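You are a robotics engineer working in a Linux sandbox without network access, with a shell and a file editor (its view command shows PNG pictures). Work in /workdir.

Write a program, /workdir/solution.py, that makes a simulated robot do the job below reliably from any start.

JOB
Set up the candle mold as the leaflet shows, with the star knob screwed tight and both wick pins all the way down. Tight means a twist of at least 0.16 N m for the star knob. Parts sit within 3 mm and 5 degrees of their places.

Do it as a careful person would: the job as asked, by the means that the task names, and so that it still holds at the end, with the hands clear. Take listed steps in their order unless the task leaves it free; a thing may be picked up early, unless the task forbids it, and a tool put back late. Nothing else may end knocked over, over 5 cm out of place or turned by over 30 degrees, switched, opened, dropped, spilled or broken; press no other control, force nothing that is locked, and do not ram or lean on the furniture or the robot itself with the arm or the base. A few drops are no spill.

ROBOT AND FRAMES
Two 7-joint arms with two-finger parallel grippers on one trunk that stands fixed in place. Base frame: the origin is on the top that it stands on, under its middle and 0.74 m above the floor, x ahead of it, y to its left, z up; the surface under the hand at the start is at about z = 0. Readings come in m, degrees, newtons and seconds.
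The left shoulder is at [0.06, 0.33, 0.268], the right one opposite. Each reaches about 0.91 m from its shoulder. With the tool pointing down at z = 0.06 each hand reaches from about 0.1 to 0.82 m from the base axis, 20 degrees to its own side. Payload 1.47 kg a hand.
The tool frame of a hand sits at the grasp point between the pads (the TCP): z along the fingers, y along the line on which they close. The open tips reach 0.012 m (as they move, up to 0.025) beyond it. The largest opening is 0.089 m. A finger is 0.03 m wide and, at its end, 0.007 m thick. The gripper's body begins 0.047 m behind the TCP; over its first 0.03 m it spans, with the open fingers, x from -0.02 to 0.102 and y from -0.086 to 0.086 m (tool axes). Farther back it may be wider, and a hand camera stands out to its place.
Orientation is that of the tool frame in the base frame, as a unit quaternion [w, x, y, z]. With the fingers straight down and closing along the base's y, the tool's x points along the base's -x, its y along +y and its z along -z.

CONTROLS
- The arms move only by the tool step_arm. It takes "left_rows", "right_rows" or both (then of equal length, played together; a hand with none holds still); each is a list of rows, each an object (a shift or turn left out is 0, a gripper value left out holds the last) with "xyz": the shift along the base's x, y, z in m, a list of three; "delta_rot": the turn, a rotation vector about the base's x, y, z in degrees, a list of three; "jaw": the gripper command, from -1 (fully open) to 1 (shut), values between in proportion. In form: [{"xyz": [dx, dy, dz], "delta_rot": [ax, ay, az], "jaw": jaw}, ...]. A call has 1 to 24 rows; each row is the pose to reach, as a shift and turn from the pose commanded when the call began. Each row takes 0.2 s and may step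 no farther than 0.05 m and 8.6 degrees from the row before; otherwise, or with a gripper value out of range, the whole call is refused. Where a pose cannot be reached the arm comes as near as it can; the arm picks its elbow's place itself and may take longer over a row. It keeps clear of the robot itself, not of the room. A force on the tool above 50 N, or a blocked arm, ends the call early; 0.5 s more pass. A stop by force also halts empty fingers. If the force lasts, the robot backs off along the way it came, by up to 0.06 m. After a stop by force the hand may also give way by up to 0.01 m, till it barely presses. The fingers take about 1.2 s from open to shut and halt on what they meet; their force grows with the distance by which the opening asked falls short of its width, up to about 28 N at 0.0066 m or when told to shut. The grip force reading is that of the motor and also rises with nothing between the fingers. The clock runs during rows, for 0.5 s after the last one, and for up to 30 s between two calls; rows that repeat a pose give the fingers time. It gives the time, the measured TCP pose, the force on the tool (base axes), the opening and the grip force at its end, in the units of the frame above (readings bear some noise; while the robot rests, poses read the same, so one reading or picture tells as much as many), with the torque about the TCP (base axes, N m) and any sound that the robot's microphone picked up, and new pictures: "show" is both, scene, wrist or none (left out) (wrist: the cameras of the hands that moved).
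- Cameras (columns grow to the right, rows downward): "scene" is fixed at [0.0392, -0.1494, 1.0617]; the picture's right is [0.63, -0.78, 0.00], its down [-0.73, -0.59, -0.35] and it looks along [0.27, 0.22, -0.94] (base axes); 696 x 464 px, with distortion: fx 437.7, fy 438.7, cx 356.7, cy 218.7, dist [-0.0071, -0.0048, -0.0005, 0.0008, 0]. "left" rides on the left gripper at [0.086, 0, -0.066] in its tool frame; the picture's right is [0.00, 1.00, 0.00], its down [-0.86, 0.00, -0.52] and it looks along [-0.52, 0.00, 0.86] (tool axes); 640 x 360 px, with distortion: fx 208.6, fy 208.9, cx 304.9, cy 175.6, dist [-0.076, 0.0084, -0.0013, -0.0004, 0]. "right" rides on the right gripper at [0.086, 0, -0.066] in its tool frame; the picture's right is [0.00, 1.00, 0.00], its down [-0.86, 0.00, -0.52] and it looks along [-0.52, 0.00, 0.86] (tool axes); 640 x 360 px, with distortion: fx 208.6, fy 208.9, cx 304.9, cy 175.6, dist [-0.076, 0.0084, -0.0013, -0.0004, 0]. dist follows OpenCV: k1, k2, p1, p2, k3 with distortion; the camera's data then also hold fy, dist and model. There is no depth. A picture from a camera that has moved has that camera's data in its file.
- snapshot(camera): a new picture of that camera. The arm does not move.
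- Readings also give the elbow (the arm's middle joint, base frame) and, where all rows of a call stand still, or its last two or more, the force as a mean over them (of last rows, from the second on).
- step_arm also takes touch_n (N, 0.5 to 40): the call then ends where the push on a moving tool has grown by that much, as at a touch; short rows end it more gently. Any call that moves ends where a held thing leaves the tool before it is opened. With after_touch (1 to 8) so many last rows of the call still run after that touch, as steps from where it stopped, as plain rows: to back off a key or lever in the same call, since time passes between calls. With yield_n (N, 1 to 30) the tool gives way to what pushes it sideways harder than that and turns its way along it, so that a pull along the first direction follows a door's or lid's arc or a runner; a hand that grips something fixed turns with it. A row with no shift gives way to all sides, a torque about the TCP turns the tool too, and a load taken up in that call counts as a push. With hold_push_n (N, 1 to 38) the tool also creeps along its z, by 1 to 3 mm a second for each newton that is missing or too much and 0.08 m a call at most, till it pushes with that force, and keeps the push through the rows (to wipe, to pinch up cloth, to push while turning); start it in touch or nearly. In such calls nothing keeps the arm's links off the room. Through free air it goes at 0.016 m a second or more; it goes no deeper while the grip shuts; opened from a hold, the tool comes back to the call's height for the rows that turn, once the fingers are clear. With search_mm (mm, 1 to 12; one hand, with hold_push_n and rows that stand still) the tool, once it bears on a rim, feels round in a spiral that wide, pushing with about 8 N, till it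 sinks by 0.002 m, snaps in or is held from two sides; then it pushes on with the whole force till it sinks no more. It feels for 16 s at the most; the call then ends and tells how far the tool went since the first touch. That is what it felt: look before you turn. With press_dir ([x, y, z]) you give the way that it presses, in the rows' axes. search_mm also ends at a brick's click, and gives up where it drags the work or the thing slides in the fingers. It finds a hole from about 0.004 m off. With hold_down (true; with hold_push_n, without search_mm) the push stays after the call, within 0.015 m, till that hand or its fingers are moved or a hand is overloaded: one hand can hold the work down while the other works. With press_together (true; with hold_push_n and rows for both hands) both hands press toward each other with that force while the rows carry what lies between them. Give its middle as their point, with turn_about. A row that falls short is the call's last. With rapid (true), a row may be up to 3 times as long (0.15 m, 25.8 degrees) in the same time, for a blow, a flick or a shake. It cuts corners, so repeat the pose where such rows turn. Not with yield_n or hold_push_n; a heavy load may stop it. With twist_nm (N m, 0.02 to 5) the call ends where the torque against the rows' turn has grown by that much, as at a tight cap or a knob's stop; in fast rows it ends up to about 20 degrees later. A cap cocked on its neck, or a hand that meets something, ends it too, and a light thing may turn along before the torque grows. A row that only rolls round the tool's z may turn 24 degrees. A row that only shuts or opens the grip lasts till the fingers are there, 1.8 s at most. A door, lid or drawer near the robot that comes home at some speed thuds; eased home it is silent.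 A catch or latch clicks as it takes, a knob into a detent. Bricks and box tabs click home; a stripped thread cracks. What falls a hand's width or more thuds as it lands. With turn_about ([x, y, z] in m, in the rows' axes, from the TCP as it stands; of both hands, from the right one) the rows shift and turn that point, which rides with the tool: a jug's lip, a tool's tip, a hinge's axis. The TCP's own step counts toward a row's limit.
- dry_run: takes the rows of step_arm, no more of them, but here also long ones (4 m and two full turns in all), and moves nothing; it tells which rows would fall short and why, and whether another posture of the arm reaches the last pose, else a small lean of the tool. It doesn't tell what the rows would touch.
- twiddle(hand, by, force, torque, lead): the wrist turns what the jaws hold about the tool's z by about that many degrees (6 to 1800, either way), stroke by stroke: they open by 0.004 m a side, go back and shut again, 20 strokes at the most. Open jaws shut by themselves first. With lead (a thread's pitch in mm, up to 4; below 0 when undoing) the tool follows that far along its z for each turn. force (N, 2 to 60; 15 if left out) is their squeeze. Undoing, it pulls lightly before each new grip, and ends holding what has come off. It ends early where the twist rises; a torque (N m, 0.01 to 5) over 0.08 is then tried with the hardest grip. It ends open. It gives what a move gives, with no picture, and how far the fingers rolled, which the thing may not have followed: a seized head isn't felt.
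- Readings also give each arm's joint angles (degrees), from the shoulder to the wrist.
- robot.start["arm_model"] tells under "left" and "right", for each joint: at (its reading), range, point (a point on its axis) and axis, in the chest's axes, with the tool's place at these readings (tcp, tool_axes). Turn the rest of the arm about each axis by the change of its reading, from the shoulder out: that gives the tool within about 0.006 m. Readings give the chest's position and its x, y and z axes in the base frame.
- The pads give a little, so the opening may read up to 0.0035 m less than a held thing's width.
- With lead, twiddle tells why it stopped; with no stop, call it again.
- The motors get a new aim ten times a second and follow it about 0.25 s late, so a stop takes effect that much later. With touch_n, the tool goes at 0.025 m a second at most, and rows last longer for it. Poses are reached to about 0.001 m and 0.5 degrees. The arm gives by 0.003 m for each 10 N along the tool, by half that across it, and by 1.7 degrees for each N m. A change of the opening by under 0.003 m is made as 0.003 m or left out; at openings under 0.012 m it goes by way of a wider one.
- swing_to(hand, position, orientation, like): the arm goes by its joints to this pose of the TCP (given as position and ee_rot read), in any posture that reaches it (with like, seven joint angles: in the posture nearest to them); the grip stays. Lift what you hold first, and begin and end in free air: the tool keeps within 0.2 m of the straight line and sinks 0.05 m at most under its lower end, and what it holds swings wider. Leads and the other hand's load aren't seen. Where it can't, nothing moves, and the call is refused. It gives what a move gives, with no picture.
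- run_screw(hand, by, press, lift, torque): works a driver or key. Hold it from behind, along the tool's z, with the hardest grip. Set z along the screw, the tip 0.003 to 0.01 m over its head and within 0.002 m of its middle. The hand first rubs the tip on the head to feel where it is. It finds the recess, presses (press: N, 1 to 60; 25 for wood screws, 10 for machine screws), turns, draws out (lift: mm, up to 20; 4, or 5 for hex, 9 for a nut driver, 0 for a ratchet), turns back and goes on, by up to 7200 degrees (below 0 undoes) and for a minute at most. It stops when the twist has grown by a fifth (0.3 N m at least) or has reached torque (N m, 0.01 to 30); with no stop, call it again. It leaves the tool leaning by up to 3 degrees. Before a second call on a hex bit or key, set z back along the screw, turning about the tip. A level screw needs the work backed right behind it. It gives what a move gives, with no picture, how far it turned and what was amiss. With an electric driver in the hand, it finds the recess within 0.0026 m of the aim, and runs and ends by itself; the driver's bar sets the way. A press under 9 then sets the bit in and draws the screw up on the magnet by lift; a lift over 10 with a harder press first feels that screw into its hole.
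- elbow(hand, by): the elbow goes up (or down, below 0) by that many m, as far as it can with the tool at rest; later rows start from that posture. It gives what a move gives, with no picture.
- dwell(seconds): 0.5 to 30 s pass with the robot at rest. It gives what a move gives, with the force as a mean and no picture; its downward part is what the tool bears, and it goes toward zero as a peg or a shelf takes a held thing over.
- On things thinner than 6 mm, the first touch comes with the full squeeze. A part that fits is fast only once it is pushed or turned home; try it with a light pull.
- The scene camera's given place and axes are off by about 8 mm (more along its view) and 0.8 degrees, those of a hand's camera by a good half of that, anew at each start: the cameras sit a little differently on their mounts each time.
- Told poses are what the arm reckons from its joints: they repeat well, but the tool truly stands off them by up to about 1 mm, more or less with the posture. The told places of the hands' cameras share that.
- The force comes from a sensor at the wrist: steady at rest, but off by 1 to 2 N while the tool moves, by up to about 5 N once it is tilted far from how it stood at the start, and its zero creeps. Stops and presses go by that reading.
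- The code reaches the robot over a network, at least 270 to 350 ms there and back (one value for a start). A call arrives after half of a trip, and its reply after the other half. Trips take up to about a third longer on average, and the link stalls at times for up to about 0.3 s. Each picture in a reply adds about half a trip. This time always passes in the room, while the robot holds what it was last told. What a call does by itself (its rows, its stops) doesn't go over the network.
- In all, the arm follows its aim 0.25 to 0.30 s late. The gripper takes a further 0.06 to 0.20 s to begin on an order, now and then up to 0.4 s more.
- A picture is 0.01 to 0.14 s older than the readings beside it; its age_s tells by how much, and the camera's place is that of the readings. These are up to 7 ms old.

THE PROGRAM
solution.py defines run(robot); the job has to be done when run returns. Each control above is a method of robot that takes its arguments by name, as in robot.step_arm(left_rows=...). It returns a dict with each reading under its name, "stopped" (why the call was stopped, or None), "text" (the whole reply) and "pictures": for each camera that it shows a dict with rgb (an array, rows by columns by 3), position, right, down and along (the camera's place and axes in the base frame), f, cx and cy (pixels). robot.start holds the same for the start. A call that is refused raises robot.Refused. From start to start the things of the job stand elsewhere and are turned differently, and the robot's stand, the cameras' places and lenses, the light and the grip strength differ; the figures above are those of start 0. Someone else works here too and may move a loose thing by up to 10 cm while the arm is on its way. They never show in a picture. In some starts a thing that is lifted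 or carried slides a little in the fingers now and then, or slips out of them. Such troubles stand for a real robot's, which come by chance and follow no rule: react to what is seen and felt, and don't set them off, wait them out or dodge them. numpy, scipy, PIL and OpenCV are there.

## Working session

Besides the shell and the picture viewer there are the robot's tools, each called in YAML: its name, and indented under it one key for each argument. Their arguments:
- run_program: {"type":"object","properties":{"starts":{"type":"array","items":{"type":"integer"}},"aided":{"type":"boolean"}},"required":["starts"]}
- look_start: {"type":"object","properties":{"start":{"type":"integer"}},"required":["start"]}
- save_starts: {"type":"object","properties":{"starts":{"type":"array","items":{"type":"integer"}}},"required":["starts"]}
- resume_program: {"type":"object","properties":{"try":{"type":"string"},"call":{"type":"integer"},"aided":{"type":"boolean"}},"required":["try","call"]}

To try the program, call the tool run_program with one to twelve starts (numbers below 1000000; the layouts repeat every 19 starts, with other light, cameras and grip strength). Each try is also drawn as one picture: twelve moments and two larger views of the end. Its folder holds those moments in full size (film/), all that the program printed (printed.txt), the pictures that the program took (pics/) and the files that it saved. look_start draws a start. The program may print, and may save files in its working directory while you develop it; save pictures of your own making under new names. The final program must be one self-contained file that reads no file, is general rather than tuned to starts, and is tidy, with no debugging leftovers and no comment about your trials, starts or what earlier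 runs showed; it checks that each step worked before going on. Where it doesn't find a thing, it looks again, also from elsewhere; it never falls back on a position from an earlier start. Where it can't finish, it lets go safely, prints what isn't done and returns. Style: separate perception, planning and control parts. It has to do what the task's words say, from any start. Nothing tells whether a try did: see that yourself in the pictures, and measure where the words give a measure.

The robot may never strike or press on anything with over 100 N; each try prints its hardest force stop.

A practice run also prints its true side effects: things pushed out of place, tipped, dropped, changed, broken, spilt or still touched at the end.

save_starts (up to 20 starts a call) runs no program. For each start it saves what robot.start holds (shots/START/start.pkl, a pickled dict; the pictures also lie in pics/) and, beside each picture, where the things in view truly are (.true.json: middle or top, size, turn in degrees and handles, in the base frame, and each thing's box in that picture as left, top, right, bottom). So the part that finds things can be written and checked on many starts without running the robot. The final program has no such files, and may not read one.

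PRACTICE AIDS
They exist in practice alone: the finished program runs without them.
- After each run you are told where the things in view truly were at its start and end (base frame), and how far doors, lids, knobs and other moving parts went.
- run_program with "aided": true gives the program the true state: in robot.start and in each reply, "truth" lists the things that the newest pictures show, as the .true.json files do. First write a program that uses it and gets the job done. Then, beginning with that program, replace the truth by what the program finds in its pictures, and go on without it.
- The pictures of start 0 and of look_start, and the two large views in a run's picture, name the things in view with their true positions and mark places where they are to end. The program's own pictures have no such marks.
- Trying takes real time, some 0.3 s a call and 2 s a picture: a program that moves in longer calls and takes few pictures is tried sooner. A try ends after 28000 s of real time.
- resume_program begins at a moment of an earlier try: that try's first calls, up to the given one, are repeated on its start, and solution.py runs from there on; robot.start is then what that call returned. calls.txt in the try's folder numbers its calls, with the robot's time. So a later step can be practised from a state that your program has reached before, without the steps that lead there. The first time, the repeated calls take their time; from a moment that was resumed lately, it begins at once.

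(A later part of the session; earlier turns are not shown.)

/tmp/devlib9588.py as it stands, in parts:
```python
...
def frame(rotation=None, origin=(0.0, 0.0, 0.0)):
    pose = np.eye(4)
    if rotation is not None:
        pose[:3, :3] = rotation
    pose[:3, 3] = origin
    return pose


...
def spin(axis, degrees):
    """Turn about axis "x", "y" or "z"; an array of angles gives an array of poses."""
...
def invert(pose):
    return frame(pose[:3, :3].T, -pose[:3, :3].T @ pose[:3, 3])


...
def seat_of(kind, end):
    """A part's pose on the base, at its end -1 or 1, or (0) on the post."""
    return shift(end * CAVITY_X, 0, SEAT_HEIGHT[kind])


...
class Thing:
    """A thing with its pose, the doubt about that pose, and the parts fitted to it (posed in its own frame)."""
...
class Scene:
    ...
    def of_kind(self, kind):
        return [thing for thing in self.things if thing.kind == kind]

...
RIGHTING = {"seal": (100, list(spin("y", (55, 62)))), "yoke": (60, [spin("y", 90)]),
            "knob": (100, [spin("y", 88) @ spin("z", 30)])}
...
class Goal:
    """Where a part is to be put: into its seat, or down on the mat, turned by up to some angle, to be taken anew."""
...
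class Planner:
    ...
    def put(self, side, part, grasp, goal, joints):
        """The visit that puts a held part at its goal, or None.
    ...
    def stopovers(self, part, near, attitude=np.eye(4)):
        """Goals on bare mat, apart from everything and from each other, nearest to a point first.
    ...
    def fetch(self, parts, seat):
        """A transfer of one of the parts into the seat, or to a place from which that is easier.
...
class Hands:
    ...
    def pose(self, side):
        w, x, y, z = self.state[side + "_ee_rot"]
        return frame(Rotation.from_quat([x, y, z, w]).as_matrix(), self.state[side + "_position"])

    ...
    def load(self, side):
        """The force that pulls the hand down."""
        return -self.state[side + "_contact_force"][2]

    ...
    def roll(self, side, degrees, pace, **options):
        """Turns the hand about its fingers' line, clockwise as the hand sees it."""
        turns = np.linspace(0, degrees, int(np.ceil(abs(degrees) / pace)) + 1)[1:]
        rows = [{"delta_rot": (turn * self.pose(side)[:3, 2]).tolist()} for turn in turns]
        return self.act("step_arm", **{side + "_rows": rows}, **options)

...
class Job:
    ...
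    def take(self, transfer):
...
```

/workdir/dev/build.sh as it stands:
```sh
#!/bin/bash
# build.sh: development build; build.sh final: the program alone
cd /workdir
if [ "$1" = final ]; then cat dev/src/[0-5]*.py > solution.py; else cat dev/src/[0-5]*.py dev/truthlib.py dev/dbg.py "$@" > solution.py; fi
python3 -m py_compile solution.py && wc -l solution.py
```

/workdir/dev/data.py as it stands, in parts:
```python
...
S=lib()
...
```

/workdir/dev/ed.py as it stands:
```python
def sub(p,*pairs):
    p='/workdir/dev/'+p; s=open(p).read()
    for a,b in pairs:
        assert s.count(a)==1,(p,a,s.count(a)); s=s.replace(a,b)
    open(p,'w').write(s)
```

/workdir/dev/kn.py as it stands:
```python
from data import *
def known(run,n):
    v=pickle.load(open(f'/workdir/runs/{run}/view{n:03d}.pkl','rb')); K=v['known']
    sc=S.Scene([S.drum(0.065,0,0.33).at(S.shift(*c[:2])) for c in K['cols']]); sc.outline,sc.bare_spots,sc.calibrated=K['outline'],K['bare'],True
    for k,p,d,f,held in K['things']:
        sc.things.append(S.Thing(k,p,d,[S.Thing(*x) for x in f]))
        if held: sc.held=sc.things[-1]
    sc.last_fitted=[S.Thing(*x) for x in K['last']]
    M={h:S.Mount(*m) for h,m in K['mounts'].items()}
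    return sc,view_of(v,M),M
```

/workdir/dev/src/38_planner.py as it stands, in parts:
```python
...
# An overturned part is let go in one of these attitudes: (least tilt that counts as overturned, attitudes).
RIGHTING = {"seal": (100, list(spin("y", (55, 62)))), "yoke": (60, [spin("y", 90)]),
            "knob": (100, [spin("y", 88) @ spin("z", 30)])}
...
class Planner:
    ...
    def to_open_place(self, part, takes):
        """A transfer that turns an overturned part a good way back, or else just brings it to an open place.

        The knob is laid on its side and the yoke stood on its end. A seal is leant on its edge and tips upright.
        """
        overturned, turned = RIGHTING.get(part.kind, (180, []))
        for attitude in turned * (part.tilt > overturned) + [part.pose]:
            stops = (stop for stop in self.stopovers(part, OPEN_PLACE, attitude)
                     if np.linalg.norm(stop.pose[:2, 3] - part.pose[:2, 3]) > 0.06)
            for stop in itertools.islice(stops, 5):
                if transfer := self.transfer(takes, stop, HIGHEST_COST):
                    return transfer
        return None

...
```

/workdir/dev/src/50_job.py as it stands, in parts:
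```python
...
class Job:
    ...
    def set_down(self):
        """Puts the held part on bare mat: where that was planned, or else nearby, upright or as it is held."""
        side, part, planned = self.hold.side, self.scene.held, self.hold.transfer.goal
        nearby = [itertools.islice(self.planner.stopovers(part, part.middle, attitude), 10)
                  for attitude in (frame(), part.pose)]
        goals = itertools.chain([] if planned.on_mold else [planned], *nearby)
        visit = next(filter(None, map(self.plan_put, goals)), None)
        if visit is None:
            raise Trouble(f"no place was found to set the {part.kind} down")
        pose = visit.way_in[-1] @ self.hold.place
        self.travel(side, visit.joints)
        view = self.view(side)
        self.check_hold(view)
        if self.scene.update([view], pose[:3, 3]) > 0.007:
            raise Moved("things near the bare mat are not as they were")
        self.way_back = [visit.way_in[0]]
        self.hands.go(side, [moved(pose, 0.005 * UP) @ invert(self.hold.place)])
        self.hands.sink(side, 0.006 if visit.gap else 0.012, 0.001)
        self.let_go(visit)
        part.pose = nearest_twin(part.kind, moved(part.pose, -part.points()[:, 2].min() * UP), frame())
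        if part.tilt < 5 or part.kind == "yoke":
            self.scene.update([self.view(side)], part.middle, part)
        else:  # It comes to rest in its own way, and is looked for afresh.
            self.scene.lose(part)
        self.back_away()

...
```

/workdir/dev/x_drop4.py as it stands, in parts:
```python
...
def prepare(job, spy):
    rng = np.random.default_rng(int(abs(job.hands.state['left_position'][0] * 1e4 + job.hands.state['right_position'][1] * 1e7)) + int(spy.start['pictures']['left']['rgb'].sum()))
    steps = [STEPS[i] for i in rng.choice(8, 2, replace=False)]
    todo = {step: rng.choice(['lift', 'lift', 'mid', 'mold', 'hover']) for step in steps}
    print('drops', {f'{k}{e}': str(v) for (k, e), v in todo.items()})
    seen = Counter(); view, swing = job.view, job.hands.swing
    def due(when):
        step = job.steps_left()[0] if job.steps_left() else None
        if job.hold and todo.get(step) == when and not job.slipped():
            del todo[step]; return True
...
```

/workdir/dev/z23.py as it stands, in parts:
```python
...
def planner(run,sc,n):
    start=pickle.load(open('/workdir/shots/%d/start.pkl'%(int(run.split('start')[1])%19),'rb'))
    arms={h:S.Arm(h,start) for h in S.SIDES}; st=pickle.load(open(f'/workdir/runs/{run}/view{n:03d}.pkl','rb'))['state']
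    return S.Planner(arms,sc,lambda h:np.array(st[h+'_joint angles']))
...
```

```bash
cd /workdir/dev; cat src/25_scene.py
```

```text
@dataclass
class Patch:
    """A level area at some height, maybe with a hole, that shows a paint.

    A strict patch may be out of view, but counts heavily where it shows another paint.
    """
    height: float
    paint: str
    area: Solid
    hole: Solid = None
    strict: bool = False


@dataclass
class Sign:
    """How a thing shows from above: patches round the anchor, a point of the thing, which rests in an attitude.

    The patches are tried in the turns given, on a map with this step.
    """
    patches: list
    anchor: tuple
    attitudes: list
    turns: range = range(1)
    step: float = 0.004


def blot(height, paint, around, size, gap):
    """A round or oblong patch of one paint in a band of another."""
    def area(more):
        return drum(size[0] / 2 + more, -1, 1) if len(size) == 1 else box(size[0] + 2 * more, size[1] + 2 * more, -1, 1)
    return [Patch(height, paint, area(0)), Patch(height, around, area(gap + 0.012), area(gap))]


def leaflet_patches():
    """From whichever side it is seen, the leaflet hides the mat, which shows close round its foot."""
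    foot, band = blot(0.0, "not mat", "mat", (LEAFLET_WIDTH - 0.02, LEAFLET_DEPTH - 0.02), 0.02)
    lean = np.tan(np.radians(LEAFLET_LEAN))
    sheet = [Patch(height, "not mat", box(LEAFLET_WIDTH - 0.02, 0.024, -1, 1, y=height * lean - LEAFLET_DEPTH / 2))
             for height in (0.08, 0.16, 0.24)]
    return [band] + [replace(patch, strict=True) for patch in [foot] + sheet]


def attitudes(turns=(0,), tilts=(0,), rolls=(0,)):
    return [spin("z", turn) @ spin("y", tilt) @ spin("z", roll)
            for turn, tilt, roll in itertools.product(turns, tilts, rolls)]


KIT = {"leaflet": 1, "base": 1, "board": 2, "tube": 2, "seal": 2, "pin": 2, "yoke": 1, "knob": 1}
FLAT_LYING = ("leaflet", "base", "board")
HALF_ROUND, COMPASS = range(0, 180, 6), range(0, 360, 30)
TUBE_MIDDLE, PIN_HEAD = (0, 0, TUBE_LENGTH / 2), (0, 0, (HEAD_BOTTOM + PIN_TOP) / 2)
SIGNS = {
    "leaflet": [Sign(leaflet_patches(), (0, LEAFLET_DEPTH / 2, 0), attitudes((0, 180)), range(0, 360, 5), 0.01)],
    "base": [Sign(blot(PLATE[2], "pale", "mat", PLATE[:2], 0.003), (0, 0, 0), attitudes((0, 180)), HALF_ROUND, 0.005)],
    "base with parts": [Sign(blot(PLATE[2], "not mat", "mat", PLATE[:2], 0.003), (0, 0, 0), attitudes((0, 180)),
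                             HALF_ROUND, 0.005)],
    "board": [Sign(blot(BOARD[2], "not mat", "mat", BOARD[:2], 0.003), (0, 0, 0), attitudes(), HALF_ROUND, 0.005)],
    "tube": [Sign(blot(0.09, "dark", "not dark", (0.038,), 0.003), (0, 0, TUBE_LENGTH), attitudes()),
             Sign(blot(0.04, "not mat", "mat", (TUBE_LENGTH, 0.04), 0.006), TUBE_MIDDLE, attitudes(tilts=(90,)),
                  HALF_ROUND),
             Sign(blot(0.045, "pale", "not pale", (TUBE_LENGTH, 0.024), 0.008), TUBE_MIDDLE, attitudes(tilts=(90,)),
                  HALF_ROUND)],
    "seal": [Sign(blot(0.02, "red", "not red", (0.044,), 0.008), (0, 0, FLANGE_TOP),
                  attitudes(tilts=(0, 180)) + attitudes(COMPASS[::3], (18,))),
             Sign(blot(0.03, "red", "not red", (0.014, 0.044), 0.012), (0, 0, 0.008), attitudes((0, 180), (90,)),
                  HALF_ROUND)],
    "yoke": [Sign(blot(0.02, "yellow", "not yellow", YOKE[:2], 0.006), (0, 0, BOSS_HEIGHT),
                  list(spin("x", (0, 90, 180, 270))), HALF_ROUND),
             Sign([Patch(height, "yellow", drum(0.005, -1, 1)) for height in (0.02, 0.073, 0.13)], (0, 0, 0.012),
                  attitudes(COMPASS, (90,)))],
    "pin": [Sign(blot(0.12, "blue", "not blue", (0.014,), 0.006), (0, 0, 0.11), attitudes()),
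            *(Sign(blot(height, "blue", "not blue", (0.016,), 0.006), PIN_HEAD, attitudes(range(0, 360, 10), (tilt,)))
              for height, tilt in ((0.012, 87), (0.055, 65)))],
    "knob": [Sign(blot(0.02, "slate", "not slate", (0.028,), 0.008), (0, 0, 0.014),
                  attitudes((0, 20, 40), (0, 180)) + attitudes(COMPASS, (50, 90), (30,)))],
}
DRIFT = spread((0.001, 0.001, 0.0001), (0.03, 0.03, 1))
SEAT_PLAY = {"seal": 0.005, "tube": 0.005, "yoke": 0.004, "knob": 0.004, "pin": 0.0025}
HEIGHTS_OVER_SEAT = {"knob": (0.0, 0.004, 0.007), "pin": (0.0, 0.005, 0.011, 0.018, 0.026)}

# Where a part that falls over its seat may be caught, in the seat's frame.
CAUGHT = {"yoke": [frame(), *shift(z=BOSS_HEIGHT) @ spin("z", (-10, 0, 10)),
                   *shift(z=0.016) @ spin("x", (-35, -15, 15, 35))],
          "knob": [shift(z=height) @ spin("z", turn) for height in (0.0, 0.006) for turn in (0, 20, 40)],
          "pin": [shift(0, aside, height) for aside in (0, -0.013, 0.013) for height in (0, 0.008, 0.018)]}
CLEAR_SCORE, FAIR_SCORE, FAINT_SCORE, CAUGHT_SCORE, LETDOWN = 1.5, 1.15, 0.85, 0.25, 0.3
TABLE_MIDDLE, TABLE_SPAN = np.array([0.5, 0.0, 0.0]), np.array([0.5, 0.66])


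def square_grid(span, step):
    """Points in rows and columns, up to span (in x and y) from the origin."""
    xs, ys = (step * np.arange(-count, count + 1) for count in np.broadcast_to(span / step, 2).astype(int))
    return np.stack(np.meshgrid(xs, ys, [0.0], indexing="ij"), -1)[:, :, 0]


def paint_maps(views, points, paints, solids):
    """How well a grid of points matches each paint, the nearer views counting more; and which points show."""
    known, matches = np.zeros(points.shape[:2]), {paint: 0 for paint in paints}
    for view in views:
        seen = view.sees(points.reshape(-1, 3), solids).reshape(known.shape)
        weight = seen / ((points - view.camera[:3, 3]) ** 2).sum(2)
        colours = view.colours(view.pixels(points))
        known += weight
        for paint in matches:
            matches[paint] += weight * paint_match(paint, colours)
    return {paint: np.float32(match / (known + 1e-6)) for paint, match in matches.items()}, np.float32(known > 0)


def sightings(views, sign, solids, middle, span):
    """Places within span of the middle where the views show a sign, best first: (pose, how well it matches)."""
    size = max(np.linalg.norm(np.abs(patch.area.pose[:2, 3]) + patch.area.half[:2]) for patch in sign.patches)
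    places, cells = middle * (1, 1, 0) + square_grid(span, sign.step), square_grid(size, sign.step)
    scores = np.ones((len(sign.turns),) + places.shape[:2], np.float32)
    for height in {patch.height for patch in sign.patches}:
        patches = [patch for patch in sign.patches if patch.height == height]
        matches, known = paint_maps(views, places + height * UP, [patch.paint for patch in patches], solids)
        for (score, turn), patch in itertools.product(zip(scores, sign.turns), patches):
            turned = carry(spin("z", -turn), cells)
            mask = (patch.area.distance(turned) < 0) & (patch.hole.distance(turned) > 0 if patch.hole else True)
            match, seen = (cv2.filter2D(values, -1, np.float32(mask / mask.sum()), borderType=cv2.BORDER_CONSTANT)
                           for values in (matches[patch.paint], known))
            share = (match + 1 - seen) ** 5 if patch.strict else match / np.maximum(seen, 0.7)
            score *= np.clip(share, 0, 1) ** (2 / len(sign.patches))
    best = scores.max(0)
    while best.max() > 0.12:
        row, column = np.unravel_index(best.argmax(), best.shape)
        place = places[row, column]
        yield shift(*place) @ spin("z", sign.turns[scores[:, row, column].argmax()]), float(best[row, column])
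        best[np.linalg.norm(places - place, axis=2) < 0.02 + size / 4] = 0


class Scene:
    """What is known of the table and the things on it."""

    def __init__(self, columns):
        self.things = []
        self.robot = MAST + columns
        self.outline = self.spots = self.bare_spots = None
        self.calibrated = False
        self.held = None
        self.last_fitted = []
        self.letdowns = []

    def of_kind(self, kind):
        return [thing for thing in self.things if thing.kind == kind]

    def missing(self, kind):
        return KIT[kind] - sum(member == kind for thing in self.things for member, _ in thing.members())

    def solids(self, without=None):
        return self.robot + [solid for thing in self.things if thing is not without for solid in thing.solids()]

    def map_table(self, views):
        """Finds the outline of the mat, spots all over it, and those before the robot with bare mat all round."""
        places = TABLE_MIDDLE + square_grid(TABLE_SPAN, 0.005)
        matches, _ = paint_maps(views, places, ["mat"], self.robot)
        mat = cv2.medianBlur(np.uint8(matches["mat"] > 0.5), 5)
        count, labels, stats, _ = cv2.connectedComponentsWithStats(mat)
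        if count < 2:
            raise Trouble("the mat is not in view")
        areas = stats[1:, cv2.CC_STAT_AREA]
        mat = np.isin(labels, 1 + np.flatnonzero(areas > 0.15 * areas.max()))
        self.outline = cv2.convexHull(np.float32(places[mat][:, :2]))
        self.spots = np.array([spot for spot in places[::2, ::2].reshape(-1, 3) if self.on_table(spot)])
        bare = (cv2.erode(np.uint8(mat), np.ones((15, 15))) > 0) & (places[..., 0] > 0.19)
        self.bare_spots = places[::4, ::4][bare[::4, ::4]]

    def on_table(self, point, margin=0.0):
        return cv2.pointPolygonTest(self.outline, point[:2].tolist(), True) > -margin

    def at_mold(self, part):
        return any(np.linalg.norm((part.middle - mold.middle)[:2]) < 0.08 for mold in self.of_kind("base"))

    def floor_under(self, points, margin=0.0):
        """The height of the mat, a board or the base plate under each point; they count as wider by the margin."""
        floor = np.zeros(len(points))
        for thing in self.of_kind("board") + self.of_kind("base"):
            plate = thing.solids()[0]
            floor[plate.distance(points * (1, 1, 0) + plate.half[2] * UP) < margin] = 2 * plate.half[2]
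        return floor

    def odds_of(self, guess):
        """How likely a pose is before looking.

        Most parts stand upright, a pin seldom leans, the yoke is seldom askew or on its end, and no part floats
        or cuts into a board.
        """
        if guess.kind in FLAT_LYING:
            return 1.0
        points = guess.points()
        sunk, lifted = ((points[:, 2] - self.floor_under(points, margin)).min() for margin in (-0.002, 0.002))
        odds = np.interp(guess.tilt, (1.5, 3, 120, 150), (1.0, 0.9, 0.9, 0.9 if guess.kind == "knob" else 0.8))
        if guess.kind == "pin" and 15 < guess.tilt < 78:
            odds *= 0.85
        if guess.kind == "yoke":
            rise = np.abs(guess.pose[2, :3])
            odds *= (0.8 if rise.max() < np.cos(np.radians(0.25)) else 1.0) * (0.5 if rise[0] > 0.9 else 1.0)
        return odds * (0.6 if sunk < -0.004 or lifted > 0.004 else 1.0)

    def resting(self, kind, pose):
        """Guesses at a thing, with the doubt of a first sighting: the pose at each height at which it could rest."""
        guess = Thing(kind, pose, spread((0.012, 0.012, 0.0003), (0.1, 0.1, 7)))
        heights, askew = set(self.floor_under(pose[:3, 3] + ring(0.012, 8))), []
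        if kind in FLAT_LYING:
            heights = {0.0}
        elif kind == "pin" and guess.tilt < 1:
            heights, guess.doubt = {PIN_IN_HOLDER}, spread((0.012, 0.012, 0.0003), 0.3)
        elif kind == "pin" and guess.tilt > 80:
            head = carry(pose, PIN_HEAD)
            guess.doubt = spread_about(shift(*head), (0.012, 0.012, 0.0003), (2, 2, 7), guess.middle)
            heights = set(pose[2, 3] - head[2] + HEAD_RADIUS + self.floor_under(head + ring(0.012, 8)))
        elif kind == "yoke":
            heights = {height + pose[2, 3] - guess.points()[:, 2].min() for height in heights}
            askew = [Thing(kind, moved(pose, (max(heights) - pose[2, 3]) * UP), spread((0.012, 0.012, 0.002), 7))]
        elif guess.tilt >= 1:
            points, guess.doubt = guess.points(), spread((0.012, 0.012, 0.002), 7)
            heights = {round(pose[2, 3] + (floor - points[:, 2]).max(), 3)
                       for floor in (min(heights), self.floor_under(points))}
        return [Thing(kind, moved(pose, (height - pose[2, 3]) * UP), guess.doubt) for height in heights] + askew

    def best_leaflet(self, guesses, views):
        """Fits each guess to all views at once; its merit tells how much of the hidden mat it accounts for."""
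        hidden, explained = 1.0, np.zeros(len(guesses))
        for guess in guesses:
            fit([guess], views, [], (14, 8, 5, 3, 2))
        for view in views:
            spots = self.spots[view.sees(self.spots, self.robot)]
            if len(spots):
                votes = 1 - 3 * paint_match("mat", view.colours(view.pixels(spots)[None])[0])
                hidden += np.maximum(votes, 0).sum()
                explained += [votes @ (sheet.blocks(view.camera[:3, 3], spots) | foot.blocks(view.camera[:3, 3], spots))
                              for sheet, foot, *_ in (guess.solids() for guess in guesses)]
        return 2 * explained.max() / hidden, guesses[explained.argmax()]

    def best_guess(self, guesses, views, without):
        """Fits each guess to the nearest views that show it; returns the best one's merit and that guess."""
        if guesses[0].kind == "leaflet":
            return self.best_leaflet(guesses, views)
        points, solids = guesses[0].points()[::7] + 0.002 * UP, self.solids(without)
        worth = [view.sees(points, solids).mean() ** 2 / np.linalg.norm(view.camera[:3, 3] - points.mean(0))
                 for view in views]
        views = [views[i] for i in np.argsort(worth)[::-1][:3 if self.calibrated else 1] if worth[i] > 0]
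        others, flaws = [thing for thing in self.things if thing is not without], {}
        for used, reaches, keep in ((views[:1], (8, 4), 5), (views, (4, 3, 2), 1)):
            merits = []
            for guess in guesses:
                doubt = guess.doubt
                (share, shown), = fit([guess], used, others, reaches)
                if guess not in flaws:
                    flaws[guess] = sum(FLAWS[guess.kind](view, guess, solids) for view in used if guess.kind in FLAWS)
                merits.append(self.odds_of(guess) * share * ramp(shown, 0, 20) * (1 - flaws[guess] / 2))
                guess.doubt = guess.doubt if keep == 1 else doubt
            guesses = [guesses[i] for i in np.argsort(merits)[::-1][:keep]]
        return max(merits), guesses[0]

    def has_room(self, guess, old):
        """Whether a guess is apart from the known things of its kind and, as a part, from the robot and the leaflet."""
        gaps = [np.linalg.norm(guess.middle - Thing(kind, pose).middle)
                for thing in self.things if thing is not old for kind, pose in thing.members() if kind == guess.kind]
        bulky = self.robot + [solid for leaflet in self.of_kind("leaflet") for solid in leaflet.solids()]
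        depth = 0 if guess.kind in FLAT_LYING else -min(solid.distance(guess.points()).min() for solid in bulky)
        return min(gaps, default=1) > (0.16 if guess.kind == "board" else 0.03) and depth < 0.008

    def distrust(self, guess):
        """What a guess loses from its score for the times that such a thing was given up at its place."""
        return LETDOWN * sum(thing.kind == guess.kind and np.linalg.norm(thing.middle - guess.middle) < 0.03
                             for thing in self.letdowns)

    def candidates(self, kind, count, overviews, views, old=None, least=-np.inf):
        """The likeliest new things of a kind, best first, with their merits; near an old one, if that is given."""
        middle, span = (old.middle, 0.11 + old.size / 2) if old else (TABLE_MIDDLE, TABLE_SPAN)
        fitted = old.fitted if old else self.last_fitted if kind == "base" else []
        found, (tries, overhang) = [], (8, 0.04) if kind == "leaflet" and not old or fitted else (count + 2, 0.0)
        for sign in SIGNS["base with parts" if fitted else kind]:
            on_table = ((place, match) for place, match in sightings(overviews, sign, self.solids(old), middle, span)
                        if self.on_table(place[:3, 3], overhang))
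            first = 0
            for place, match in itertools.islice(on_table, tries):
                first = max(first, match)
                if match < 0.35 * first:
                    break
                poses = [place @ attitude for attitude in sign.attitudes]
                guesses = [guess for pose in poses
                           for guess in self.resting(kind, moved(pose, -pose[:3, :3] @ sign.anchor * (1, 1, 0)))]
                for guess in guesses:
                    guess.fitted = list(fitted)
                merit, guess = self.best_guess(guesses, views, old)
                if merit > 0.15 and merit + match > FAINT_SCORE:
                    found.append((merit + match - self.distrust(guess), merit, guess))
        for score, merit, guess in sorted(found, key=lambda entry: -entry[0]):
            if score > least and self.has_room(guess, old):
                yield merit, guess

    def discover(self, overviews, views, kinds=tuple(KIT), least=-np.inf):
        """Looks all over the table for the things that are missing, and adds those that it finds."""
        for kind in kinds:
            count = self.missing(kind)
            for _, thing in itertools.islice(self.candidates(kind, count, overviews, views, least=least), count):
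                self.things.append(thing)
                if kind == "pin" and thing.tilt < 10:
                    self.things.append(Thing("holder", shift(*thing.pose[:2, 3])))

    def look_on_mold(self, kind, end, views):
        """Looks for a lost part that has dropped into its seat high up on the mold, or is caught near that.

        It is measured against the mold as the same views show that, and counts as fitted if views from several
        sides have it all the way in. The knob has to be screwed on in any case.
        """
        mold = self.of_kind("base")[0]
        shown = Thing("base", mold.pose, spread((0.003, 0.003, 0.004), (0.1, 0.1, 3)), mold.fitted)
        fit([shown], views, [thing for thing in self.things if thing is not mold], (5, 3, 2, 2))
        seat = shown.pose @ seat_of(kind, end)
        guesses = [Thing(kind, seat @ offset, spread((0.002, 0.002, 0.004), 4)) for offset in CAUGHT[kind]]
        merit, guess = self.best_guess(guesses, views, None)
        if merit > CAUGHT_SCORE and kind != "knob" and len(views) > 1 and guess.gap_to(seat) < 0.004:
            mold.fitted.append(Thing(kind, seat_of(kind, end)))
        elif merit - self.distrust(guess) / 2 > CAUGHT_SCORE:
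            self.things.append(Thing(kind, mold.pose @ invert(shown.pose) @ guess.pose, guess.doubt))

    def start_anew(self, overviews, views):
        """With the cameras calibrated, measures the leaflet again and finds all other things afresh."""
        _, leaflet = self.best_leaflet(self.resting("leaflet", self.of_kind("leaflet")[0].pose), views)
        self.things, self.calibrated = [leaflet], True
        self.discover(overviews, views)

    def calibrate(self, mount, views):
        """Corrects a camera's mount from views of the same things; returns whether all views agree on the base."""
        marks = [thing for thing in self.things if thing.kind not in ("leaflet", "holder") and thing.tilt < 1]
        for mark in marks:
            mark.doubt = spread((0.01, 0.01, 0.0003), (0.1, 0.1, 5))
        fit(marks, views, self.things, (14, 9, 6, 4, 3, 2, 2), [mount])
        base = self.of_kind("base")[0]
        checks = [self.follow(base, view, base) for view in views if self.shows(base, view)]
        return all(share > 0.35 and base.gap_to(guess.pose) < 0.009 for share, guess in checks)

    def shows(self, thing, view):
        """Whether enough of a thing is in view to tell if it is there."""
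        points = np.vstack([solid.surface() for solid in thing.solids()]) * (1, 1, 0.95) + 0.002 * UP
        return view.sees(points, self.solids(thing)).mean() > 0.5

    def follow(self, thing, view, old):
        """Fits a new guess at the old thing to one view; returns its confirmed share and that guess."""
        guess = Thing(thing.kind, thing.pose, thing.doubt + DRIFT, thing.fitted)
        if thing.kind in FLAT_LYING:
            guess.pose, guess.doubt = shift(*thing.pose[:2, 3]) @ spin("z", heading(thing.pose)), 9 * DRIFT
        (share, _), = fit([guess], [view], [other for other in self.things if other is not old], (5, 3, 2))
        return share, guess

    def refind(self, thing, views):
        """A thing near its known pose or, if that matches better, what the newest view shows round there.

        The signs are those of things on the table, so they are not tried for a part that is caught high on the mold.
        """
        known = Thing(thing.kind, thing.pose, thing.doubt + 9 * DRIFT, thing.fitted)
        merit, known = self.best_guess([known], views, thing)
        if thing.kind in CAUGHT and self.at_mold(thing) and thing.middle[2] > 0.075:
            return known
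        options = [(merit / self.odds_of(known) ** 0.7, known)]
        options += itertools.islice(self.candidates(thing.kind, 1, views[-1:], views, thing), 1)
        return max(options, key=lambda option: option[0])[1]

    def update(self, views, focus, target=None):
        """Checks the things near the focus, and most closely the target, in the newest view.

        A target that is gone is taken off the list; a neighbour stays where it was unless it clearly shows
        elsewhere. Returns how far any of them has moved.
        """
        view, farthest = views[-1], 0.0
        for thing in sorted(self.things, key=lambda thing: thing is not target):
            if thing is not target and (thing is self.held or thing.kind == "holder" or not self.shows(thing, view)
                                        or np.linalg.norm((thing.middle - focus)[:2]) > 0.22):
                continue
            closely = thing is target and thing.kind != "base"
            share, guess = self.follow(self.refind(thing, views) if closely else thing, view, thing)
            if share < 0.35:
                anew = self.follow(self.refind(thing, [view]), view, thing)
                share, guess = anew if anew[0] > share + 0.1 else (share, guess)
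            gap = thing.gap_to(guess.pose) / (3 if thing.kind in ("leaflet", "board") else 1)
            if share > (0.25 if thing is target or gap < 0.004 else 0.45):
                farthest = max(farthest, gap)
                thing.pose, thing.doubt = guess.pose, guess.doubt
            elif thing is target:
                self.give_up(thing)
                return np.inf
        return farthest

    def lose(self, thing):
        self.things.remove(thing)
        if thing.kind == "base":
            self.last_fitted = thing.fitted

    def give_up(self, thing):
        """Takes a thing off the list that may not be where, or what, it seemed to be."""
        self.letdowns.append(thing)
        self.lose(thing)

    def measure_held(self, view, tool, opening):
        """Fits the held part; it is taken to have slid or swivelled between the pads only where that fits better.

        A pose gains nothing by hiding edges that would otherwise show.
        """
        part, others = self.held, [thing for thing in self.things if thing is not self.held]
        pads, place, fits, usual = tool @ shift(z=0.015), invert(tool) @ part.pose, [], None
        narrowing = min(opening / (2 * FLANGE_RADIUS), 1.0) if part.kind == "seal" else 1.0
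        squash = invert(place) @ np.diag([1.0, narrowing, 1.0, 1.0]) @ place
        for slide, swivel, reaches, odds in ((0.0002, 0.2, (4, 2), 1.0), (0.003, 0.4, (8, 4, 2), 0.9),
                                             (0.003, 4.0, (8, 4, 2), 0.8), (0.012, 12.0, (18, 10, 5, 3, 2), 0.7)):
            doubt = spread_about(pads, (slide / 12, 0.001, 0), (0.4, swivel, 0.4), part.middle)
            guess = Thing(part.kind, part.pose @ squash, doubt + spread((0.0001, 0.0001, slide), 0))
            (share, shown), = fit([guess], [view], others, reaches)
            usual = usual or max(shown, 1)
            fits.append((odds * share * min(shown / usual, 1), guess.pose @ np.linalg.inv(squash)))
        merit, pose = max(fits, key=lambda entry: entry[0])
        if merit > 0.2:
            part.pose = pose
        return merit > 0.2

    def measure_on(self, mold, part, view, doubt, heights=(0.0,)):
        """Fits a part on the mold by itself, from some heights over its seat; returns the best share and pose."""
        rest = Thing("base", mold.pose, fitted=[other for other in mold.fitted if other is not part])
        others, fits = [thing for thing in self.things if thing is not mold] + [rest], []
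        for height in heights:
            guess = Thing(part.kind, moved(mold.pose @ part.pose, height * UP), doubt)
            (share, shown), = fit([guess], [view], others, (6, 3, 2))
            fits.append((share * ramp(shown, 0, 20), guess.pose))
        return max(fits, key=lambda entry: entry[0])

    def pin_seat(self, mold, end, view):
        """A pin's seat at one end of the mold, under the hole of the yoke as that really lies."""
        seat = mold.pose @ seat_of("pin", end)
        yoke = next(part for part in mold.fitted if part.kind == "yoke")
        share, pose = self.measure_on(mold, yoke, view, spread((0.001, 0.001, 0.0003), 0.6))
        if share > 0.5:
            holes = carry(pose, [(-CAVITY_X, 0, YOKE[2]), (CAVITY_X, 0, YOKE[2])])
            seat[:2, 3] = holes[np.linalg.norm(holes - seat[:3, 3], axis=1).argmin(), :2]
        return seat

    def seat(self, part, end, view):
        """Counts a part as fitted if the view shows it in its seat; otherwise it is a loose part again.

        The knob is on its thread by then and stays there; it fails the check only if it clearly shows too high.
        """
        mold = self.of_kind("base")[0]
        seat = nearest_twin(part.kind, seat_of(part.kind, end), invert(mold.pose) @ part.pose, part.kind == "knob")
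        fitted = Thing(part.kind, seat)
        self.things.remove(part)
        mold.fitted.append(fitted)
        self.update([view], mold.middle, mold)
        if part.kind in HEIGHTS_OVER_SEAT:
            doubt, least = spread((0.0005, 0.0005, 0.003), (0.3, 0.3, 1.8)), 0.6
        else:
            doubt, least = spread((0.003, 0.003, 0.001), 1.8), 0.3
        share, pose = self.measure_on(mold, fitted, view, doubt, HEIGHTS_OVER_SEAT.get(part.kind, (0.0,)))
        shown, seated = share > least, fitted.gap_to(invert(mold.pose) @ pose) < SEAT_PLAY[part.kind]
        if part.kind == "knob" or shown and seated:
            return seated or not shown
        mold.fitted.remove(fitted)
        if shown:
            self.things.append(Thing(part.kind, pose, 9 * DRIFT))
        return False
```

```bash
cd /workdir/dev; export OMP_NUM_THREADS=1; cat > z30.py <<'E'
from z23 import *
from dataclasses import replace
run='045_start226'
sc,w,M=known(run,27); P=planner(run,sc,26)
seal=sc.of_kind('seal')[0]; print(seal.middle,seal.tilt)
t=time.time()
T=P.fetch([seal],S.Goal(sc.of_kind('base')[0].pose@S.seat_of('seal',1),True))
print(T.take.side,T.grasp.width,T.grasp.pitch,round(T.cost,1),T.goal.on_mold,S.Thing('seal',T.goal.pose).tilt,T.goal.pose[:3,3].round(3),time.time()-t)
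V=P.put(T.take.side,seal,T.grasp,T.goal,T.take.joints); print('planned put gap',V.gap,V.cost,V.way_in[-1].round(2))
print('grasp',T.grasp.pose.round(4))
sc2,w,M=known(run,30); P2=planner(run,sc2,29); held=sc2.held
v=pickle.load(open(f'/workdir/runs/{run}/view030.pkl','rb')); st=v['state']
tool=S.frame(S.Rotation.from_quat(np.roll(st['right_ee_rot'],-1)).as_matrix()); tool[:3,3]=st['right_position']
g=S.invert(S.invert(tool)@held.pose); 
print('measured',g.round(4)); print('place planned',S.invert(T.grasp.pose).round(4)); print('place measured',S.invert(g).round(4))
grasp=replace(T.grasp,pose=g)
V=P2.put('right',held,grasp,T.goal,P2.joints_of('right')); print('put',V and (V.gap,V.cost))
for att in S.RIGHTING['seal'][1]:
    for stop in S.itertools.islice(P2.stopovers(held,S.OPEN_PLACE,att),8):
        t=time.time(); V=P2.put('right',held,grasp,stop,P2.joints_of('right')); print(round(S.Thing('seal',stop.pose).tilt),stop.pose[:3,3].round(2),V and (V.gap,round(V.cost,1),V.way_in[-1][:3,2].round(2)),round(time.time()-t,2))
E
python3 z30.py
```

```text
[ 0.4443 -0.181   0.0085] 178.25484889580997
right 0.05 -120 18.8 False 62.0 [ 0.506 -0.243  0.022] 9.308057069778442
planned put gap 0.045 11.939233824929273 [[-0.35 -0.76  0.55  0.49]
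 [-0.4   0.65  0.64 -0.26]
 [-0.85 -0.   -0.53  0.07]
 [ 0.    0.    0.    1.  ]]
grasp [[-0.5     0.     -0.866   0.012 ]
 [-0.     -1.      0.     -0.    ]
 [-0.866   0.      0.5    -0.0113]
 [ 0.      0.      0.      1.    ]]
measured [[-0.588  -0.0026 -0.8088  0.0107]
 [ 0.0049 -1.     -0.0003  0.0006]
 [-0.8088 -0.0041  0.588  -0.0119]
 [ 0.      0.      0.      1.    ]]
place planned [[-0.5    -0.     -0.866  -0.0038]
 [ 0.     -1.      0.     -0.    ]
 [-0.866   0.      0.5     0.016 ]
 [ 0.      0.      0.      1.    ]]
place measured [[-0.588   0.0049 -0.8088 -0.0033]
 [-0.0026 -1.     -0.0041  0.0006]
 [-0.8088 -0.0003  0.588   0.0156]
 [ 0.      0.      0.      1.    ]]
put None
55 [ 0.45 -0.2   0.02] None 0.06
55 [ 0.51 -0.24  0.02] None 0.05
55 [ 0.41 -0.26  0.02] None 0.04
55 [ 0.55 -0.18  0.02] None 0.05
55 [ 0.47 -0.3   0.02] None 0.02
55 [ 0.35 -0.22  0.02] None 0.05
55 [ 0.55 -0.3   0.02] None 0.02
55 [ 0.59 -0.24  0.02] None 0.03
62 [ 0.45 -0.2   0.02] None 0.04
62 [ 0.51 -0.24  0.02] None 0.04
62 [ 0.41 -0.26  0.02] None 0.03
62 [ 0.55 -0.18  0.02] None 0.05
62 [ 0.47 -0.3   0.02] None 0.01
62 [ 0.35 -0.22  0.02] None 0.04
62 [ 0.55 -0.3   0.02] None 0.02
62 [ 0.59 -0.24  0.02] None 0.03
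```

```bash
cd /workdir/dev; export OMP_NUM_THREADS=1; cp -r src src_bak_045; cat ed.py; python3 - <<'E'
from ed import sub
sub('src/38_planner.py',
('''RIGHTING = {"seal": (100, list(spin("y", (55, 62)))),''','''RIGHTING = {"seal": (100, list(spin("y", (55, 62, 70)))),'''),
('''@dataclass
class Goal:''','''def resting_attitudes(part):
    """Attitudes to let a part go in: turned a good way back if it is overturned, or else as it is."""
    overturned, turned = RIGHTING.get(part.kind, (180, []))
    return turned * (part.tilt > overturned) + [part.pose]


@dataclass
class Goal:'''),
('''        overturned, turned = RIGHTING.get(part.kind, (180, []))
        for attitude in turned * (part.tilt > overturned) + [part.pose]:
            stops''','''        for attitude in resting_attitudes(part):
            stops'''))
sub('src/50_job.py',
('''where that was planned, or else nearby, upright or as it is held."""''','''where that was planned, or else nearby, as near to upright as it can."""'''),
('''for attitude in (frame(), part.pose)]''','''for attitude in (frame(), *resting_attitudes(part))]'''))
E
./build.sh; head -20 data.py; cat >> z30.py <<'E'
print('as set_down would')
for att in (S.frame(),*S.resting_attitudes(held)):
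    for stop in S.itertools.islice(P2.stopovers(held,held.middle,att),10):
        V=P2.put('right',held,grasp,stop,P2.joints_of('right'))
        if V: print(round(S.Thing('seal',stop.pose).tilt),stop.pose[:3,3].round(2),V and (V.gap,round(V.cost,1),V.way_in[-1][:3,2].round(2)))
E
python3 z30.py | tail -32
```

```text
def sub(p,*pairs):
    p='/workdir/dev/'+p; s=open(p).read()
    for a,b in pairs:
        assert s.count(a)==1,(p,a,s.count(a)); s=s.replace(a,b)
    open(p,'w').write(s)
2387 solution.py
import pickle,glob,sys,json,numpy as np,cv2
sys.path.insert(0,'/workdir/dev')
from sheet import sheet
np.set_printoptions(precision=4,suppress=True,linewidth=200)
def load(run):
    fs=sorted(glob.glob(f'/workdir/runs/{run}/view*.pkl'))
    return [pickle.load(open(f,'rb')) for f in fs] if fs else pickle.load(open(f'/workdir/runs/{run}/log.pkl','rb'))
def tile(ims,cols,out):
    ims=list(ims)
    while len(ims)%cols: ims.append(np.zeros_like(ims[0]))
    cv2.imwrite(out,np.vstack([np.hstack(ims[i:i+cols]) for i in range(0,len(ims),cols)])[:,:,::-1])
RUNS=sorted(r.split('/')[-1] for r in glob.glob('/workdir/runs/009*'))
import subprocess,importlib.util
def lib():
    src=''.join(open(f).read() for f in sorted(glob.glob('/workdir/dev/'+__import__('os').environ.get('SRC','src')+'/[0-5]*.py')))+open('/workdir/dev/truthlib.py').read()
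    import os,types; m=types.ModuleType('devlib'); f='/tmp/devlib%d.py'%os.getpid(); open(f,'w').write(src); sys.modules['devlib']=m; exec(compile(src,f,'exec'),m.__dict__); return m
S=lib()
def tool_of(v,side=None):
    side=side or v['side']; w,x,y,z=v['state'][side+'_ee_rot']; return S.frame(S.Rotation.from_quat([x,y,z,w]).as_matrix(),v['state'][side+'_position'])
def new_mounts(): return {h:S.Mount(np.array([0.086,0,-0.066])) for h in S.SIDES}
62 [ 0.35 -0.22  0.02] None 0.04
62 [ 0.55 -0.3   0.02] None 0.02
62 [ 0.59 -0.24  0.02] None 0.03
70 [ 0.45 -0.2   0.02] (0.045, np.float64(11.1), array([ 0.14,  0.82, -0.56])) 0.26
70 [ 0.51 -0.24  0.02] (0.045, np.float64(11.5), array([ 0.54,  0.63, -0.56])) 0.23
70 [ 0.41 -0.26  0.02] (0.045, np.float64(10.8), array([ 0.04,  0.83, -0.56])) 0.25
70 [ 0.55 -0.18  0.02] (0.045, np.float64(11.5), array([ 0.46,  0.69, -0.56])) 0.23
70 [ 0.47 -0.3   0.02] (0.045, np.float64(11.6), array([ 0.69, -0.45, -0.56])) 0.24
70 [ 0.35 -0.22  0.02] (0.045, np.float64(10.5), array([-0.7 ,  0.45, -0.56])) 0.32
70 [ 0.55 -0.3   0.02] (0.045, np.float64(11.4), array([ 0.58,  0.6 , -0.56])) 0.21
70 [ 0.59 -0.24  0.02] (0.045, np.float64(11.4), array([ 0.5 ,  0.66, -0.56])) 0.21
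as set_down would
70 [ 0.45 -0.18  0.02] (0.045, np.float64(10.7), array([-0.32,  0.76, -0.56]))
70 [ 0.51 -0.22  0.02] (0.045, np.float64(11.5), array([ 0.76, -0.33, -0.56]))
70 [ 0.41 -0.24  0.02] (0.045, np.float64(10.8), array([ 0.01,  0.83, -0.56]))
70 [ 0.47 -0.28  0.02] (0.045, np.float64(12.2), array([ 0.8 , -0.23, -0.56]))
70 [ 0.57 -0.18  0.02] (0.045, np.float64(11.4), array([ 0.45,  0.7 , -0.56]))
70 [ 0.33 -0.22  0.02] (0.045, np.float64(10.6), array([-0.54,  0.63, -0.56]))
70 [ 0.55 -0.28  0.02] (0.045, np.float64(11.5), array([ 0.56,  0.61, -0.56]))
70 [ 0.37 -0.3   0.02] (0.045, np.float64(10.9), array([ 0.14,  0.82, -0.56]))
70 [ 0.43 -0.34  0.02] (0.045, np.float64(10.7), array([-0.09,  0.82, -0.56]))
70 [ 0.61 -0.24  0.02] (0.045, np.float64(11.3), array([ 0.5 ,  0.66, -0.56]))
173 [ 0.44 -0.18  0.02] (0.0, np.float64(1.1), array([-0.69,  0.25, -0.68]))
173 [ 0.5  -0.22  0.02] (0.0, np.float64(1.1), array([-0.68,  0.27, -0.68]))
173 [ 0.4  -0.24  0.02] (0.0, np.float64(1.2), array([-0.64,  0.35, -0.68]))
173 [ 0.46 -0.28  0.02] (0.0, np.float64(1.2), array([-0.64,  0.35, -0.68]))
173 [ 0.56 -0.18  0.02] (0.0, np.float64(1.9), array([-0.19, -0.7 , -0.68]))
173 [ 0.32 -0.22  0.02] (0.0, np.float64(1.3), array([-0.62,  0.39, -0.68]))
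173 [ 0.54 -0.28  0.02] (0.0, np.float64(1.2), array([-0.66,  0.31, -0.68]))
173 [ 0.36 -0.3   0.02] (0.0, np.float64(1.4), array([-0.58,  0.44, -0.68]))
173 [ 0.42 -0.34  0.02] (0.0, np.float64(1.3), array([-0.59,  0.44, -0.68]))
173 [ 0.6  -0.24  0.02] (0.0, np.float64(1.8), array([-0.24, -0.69, -0.68]))
```

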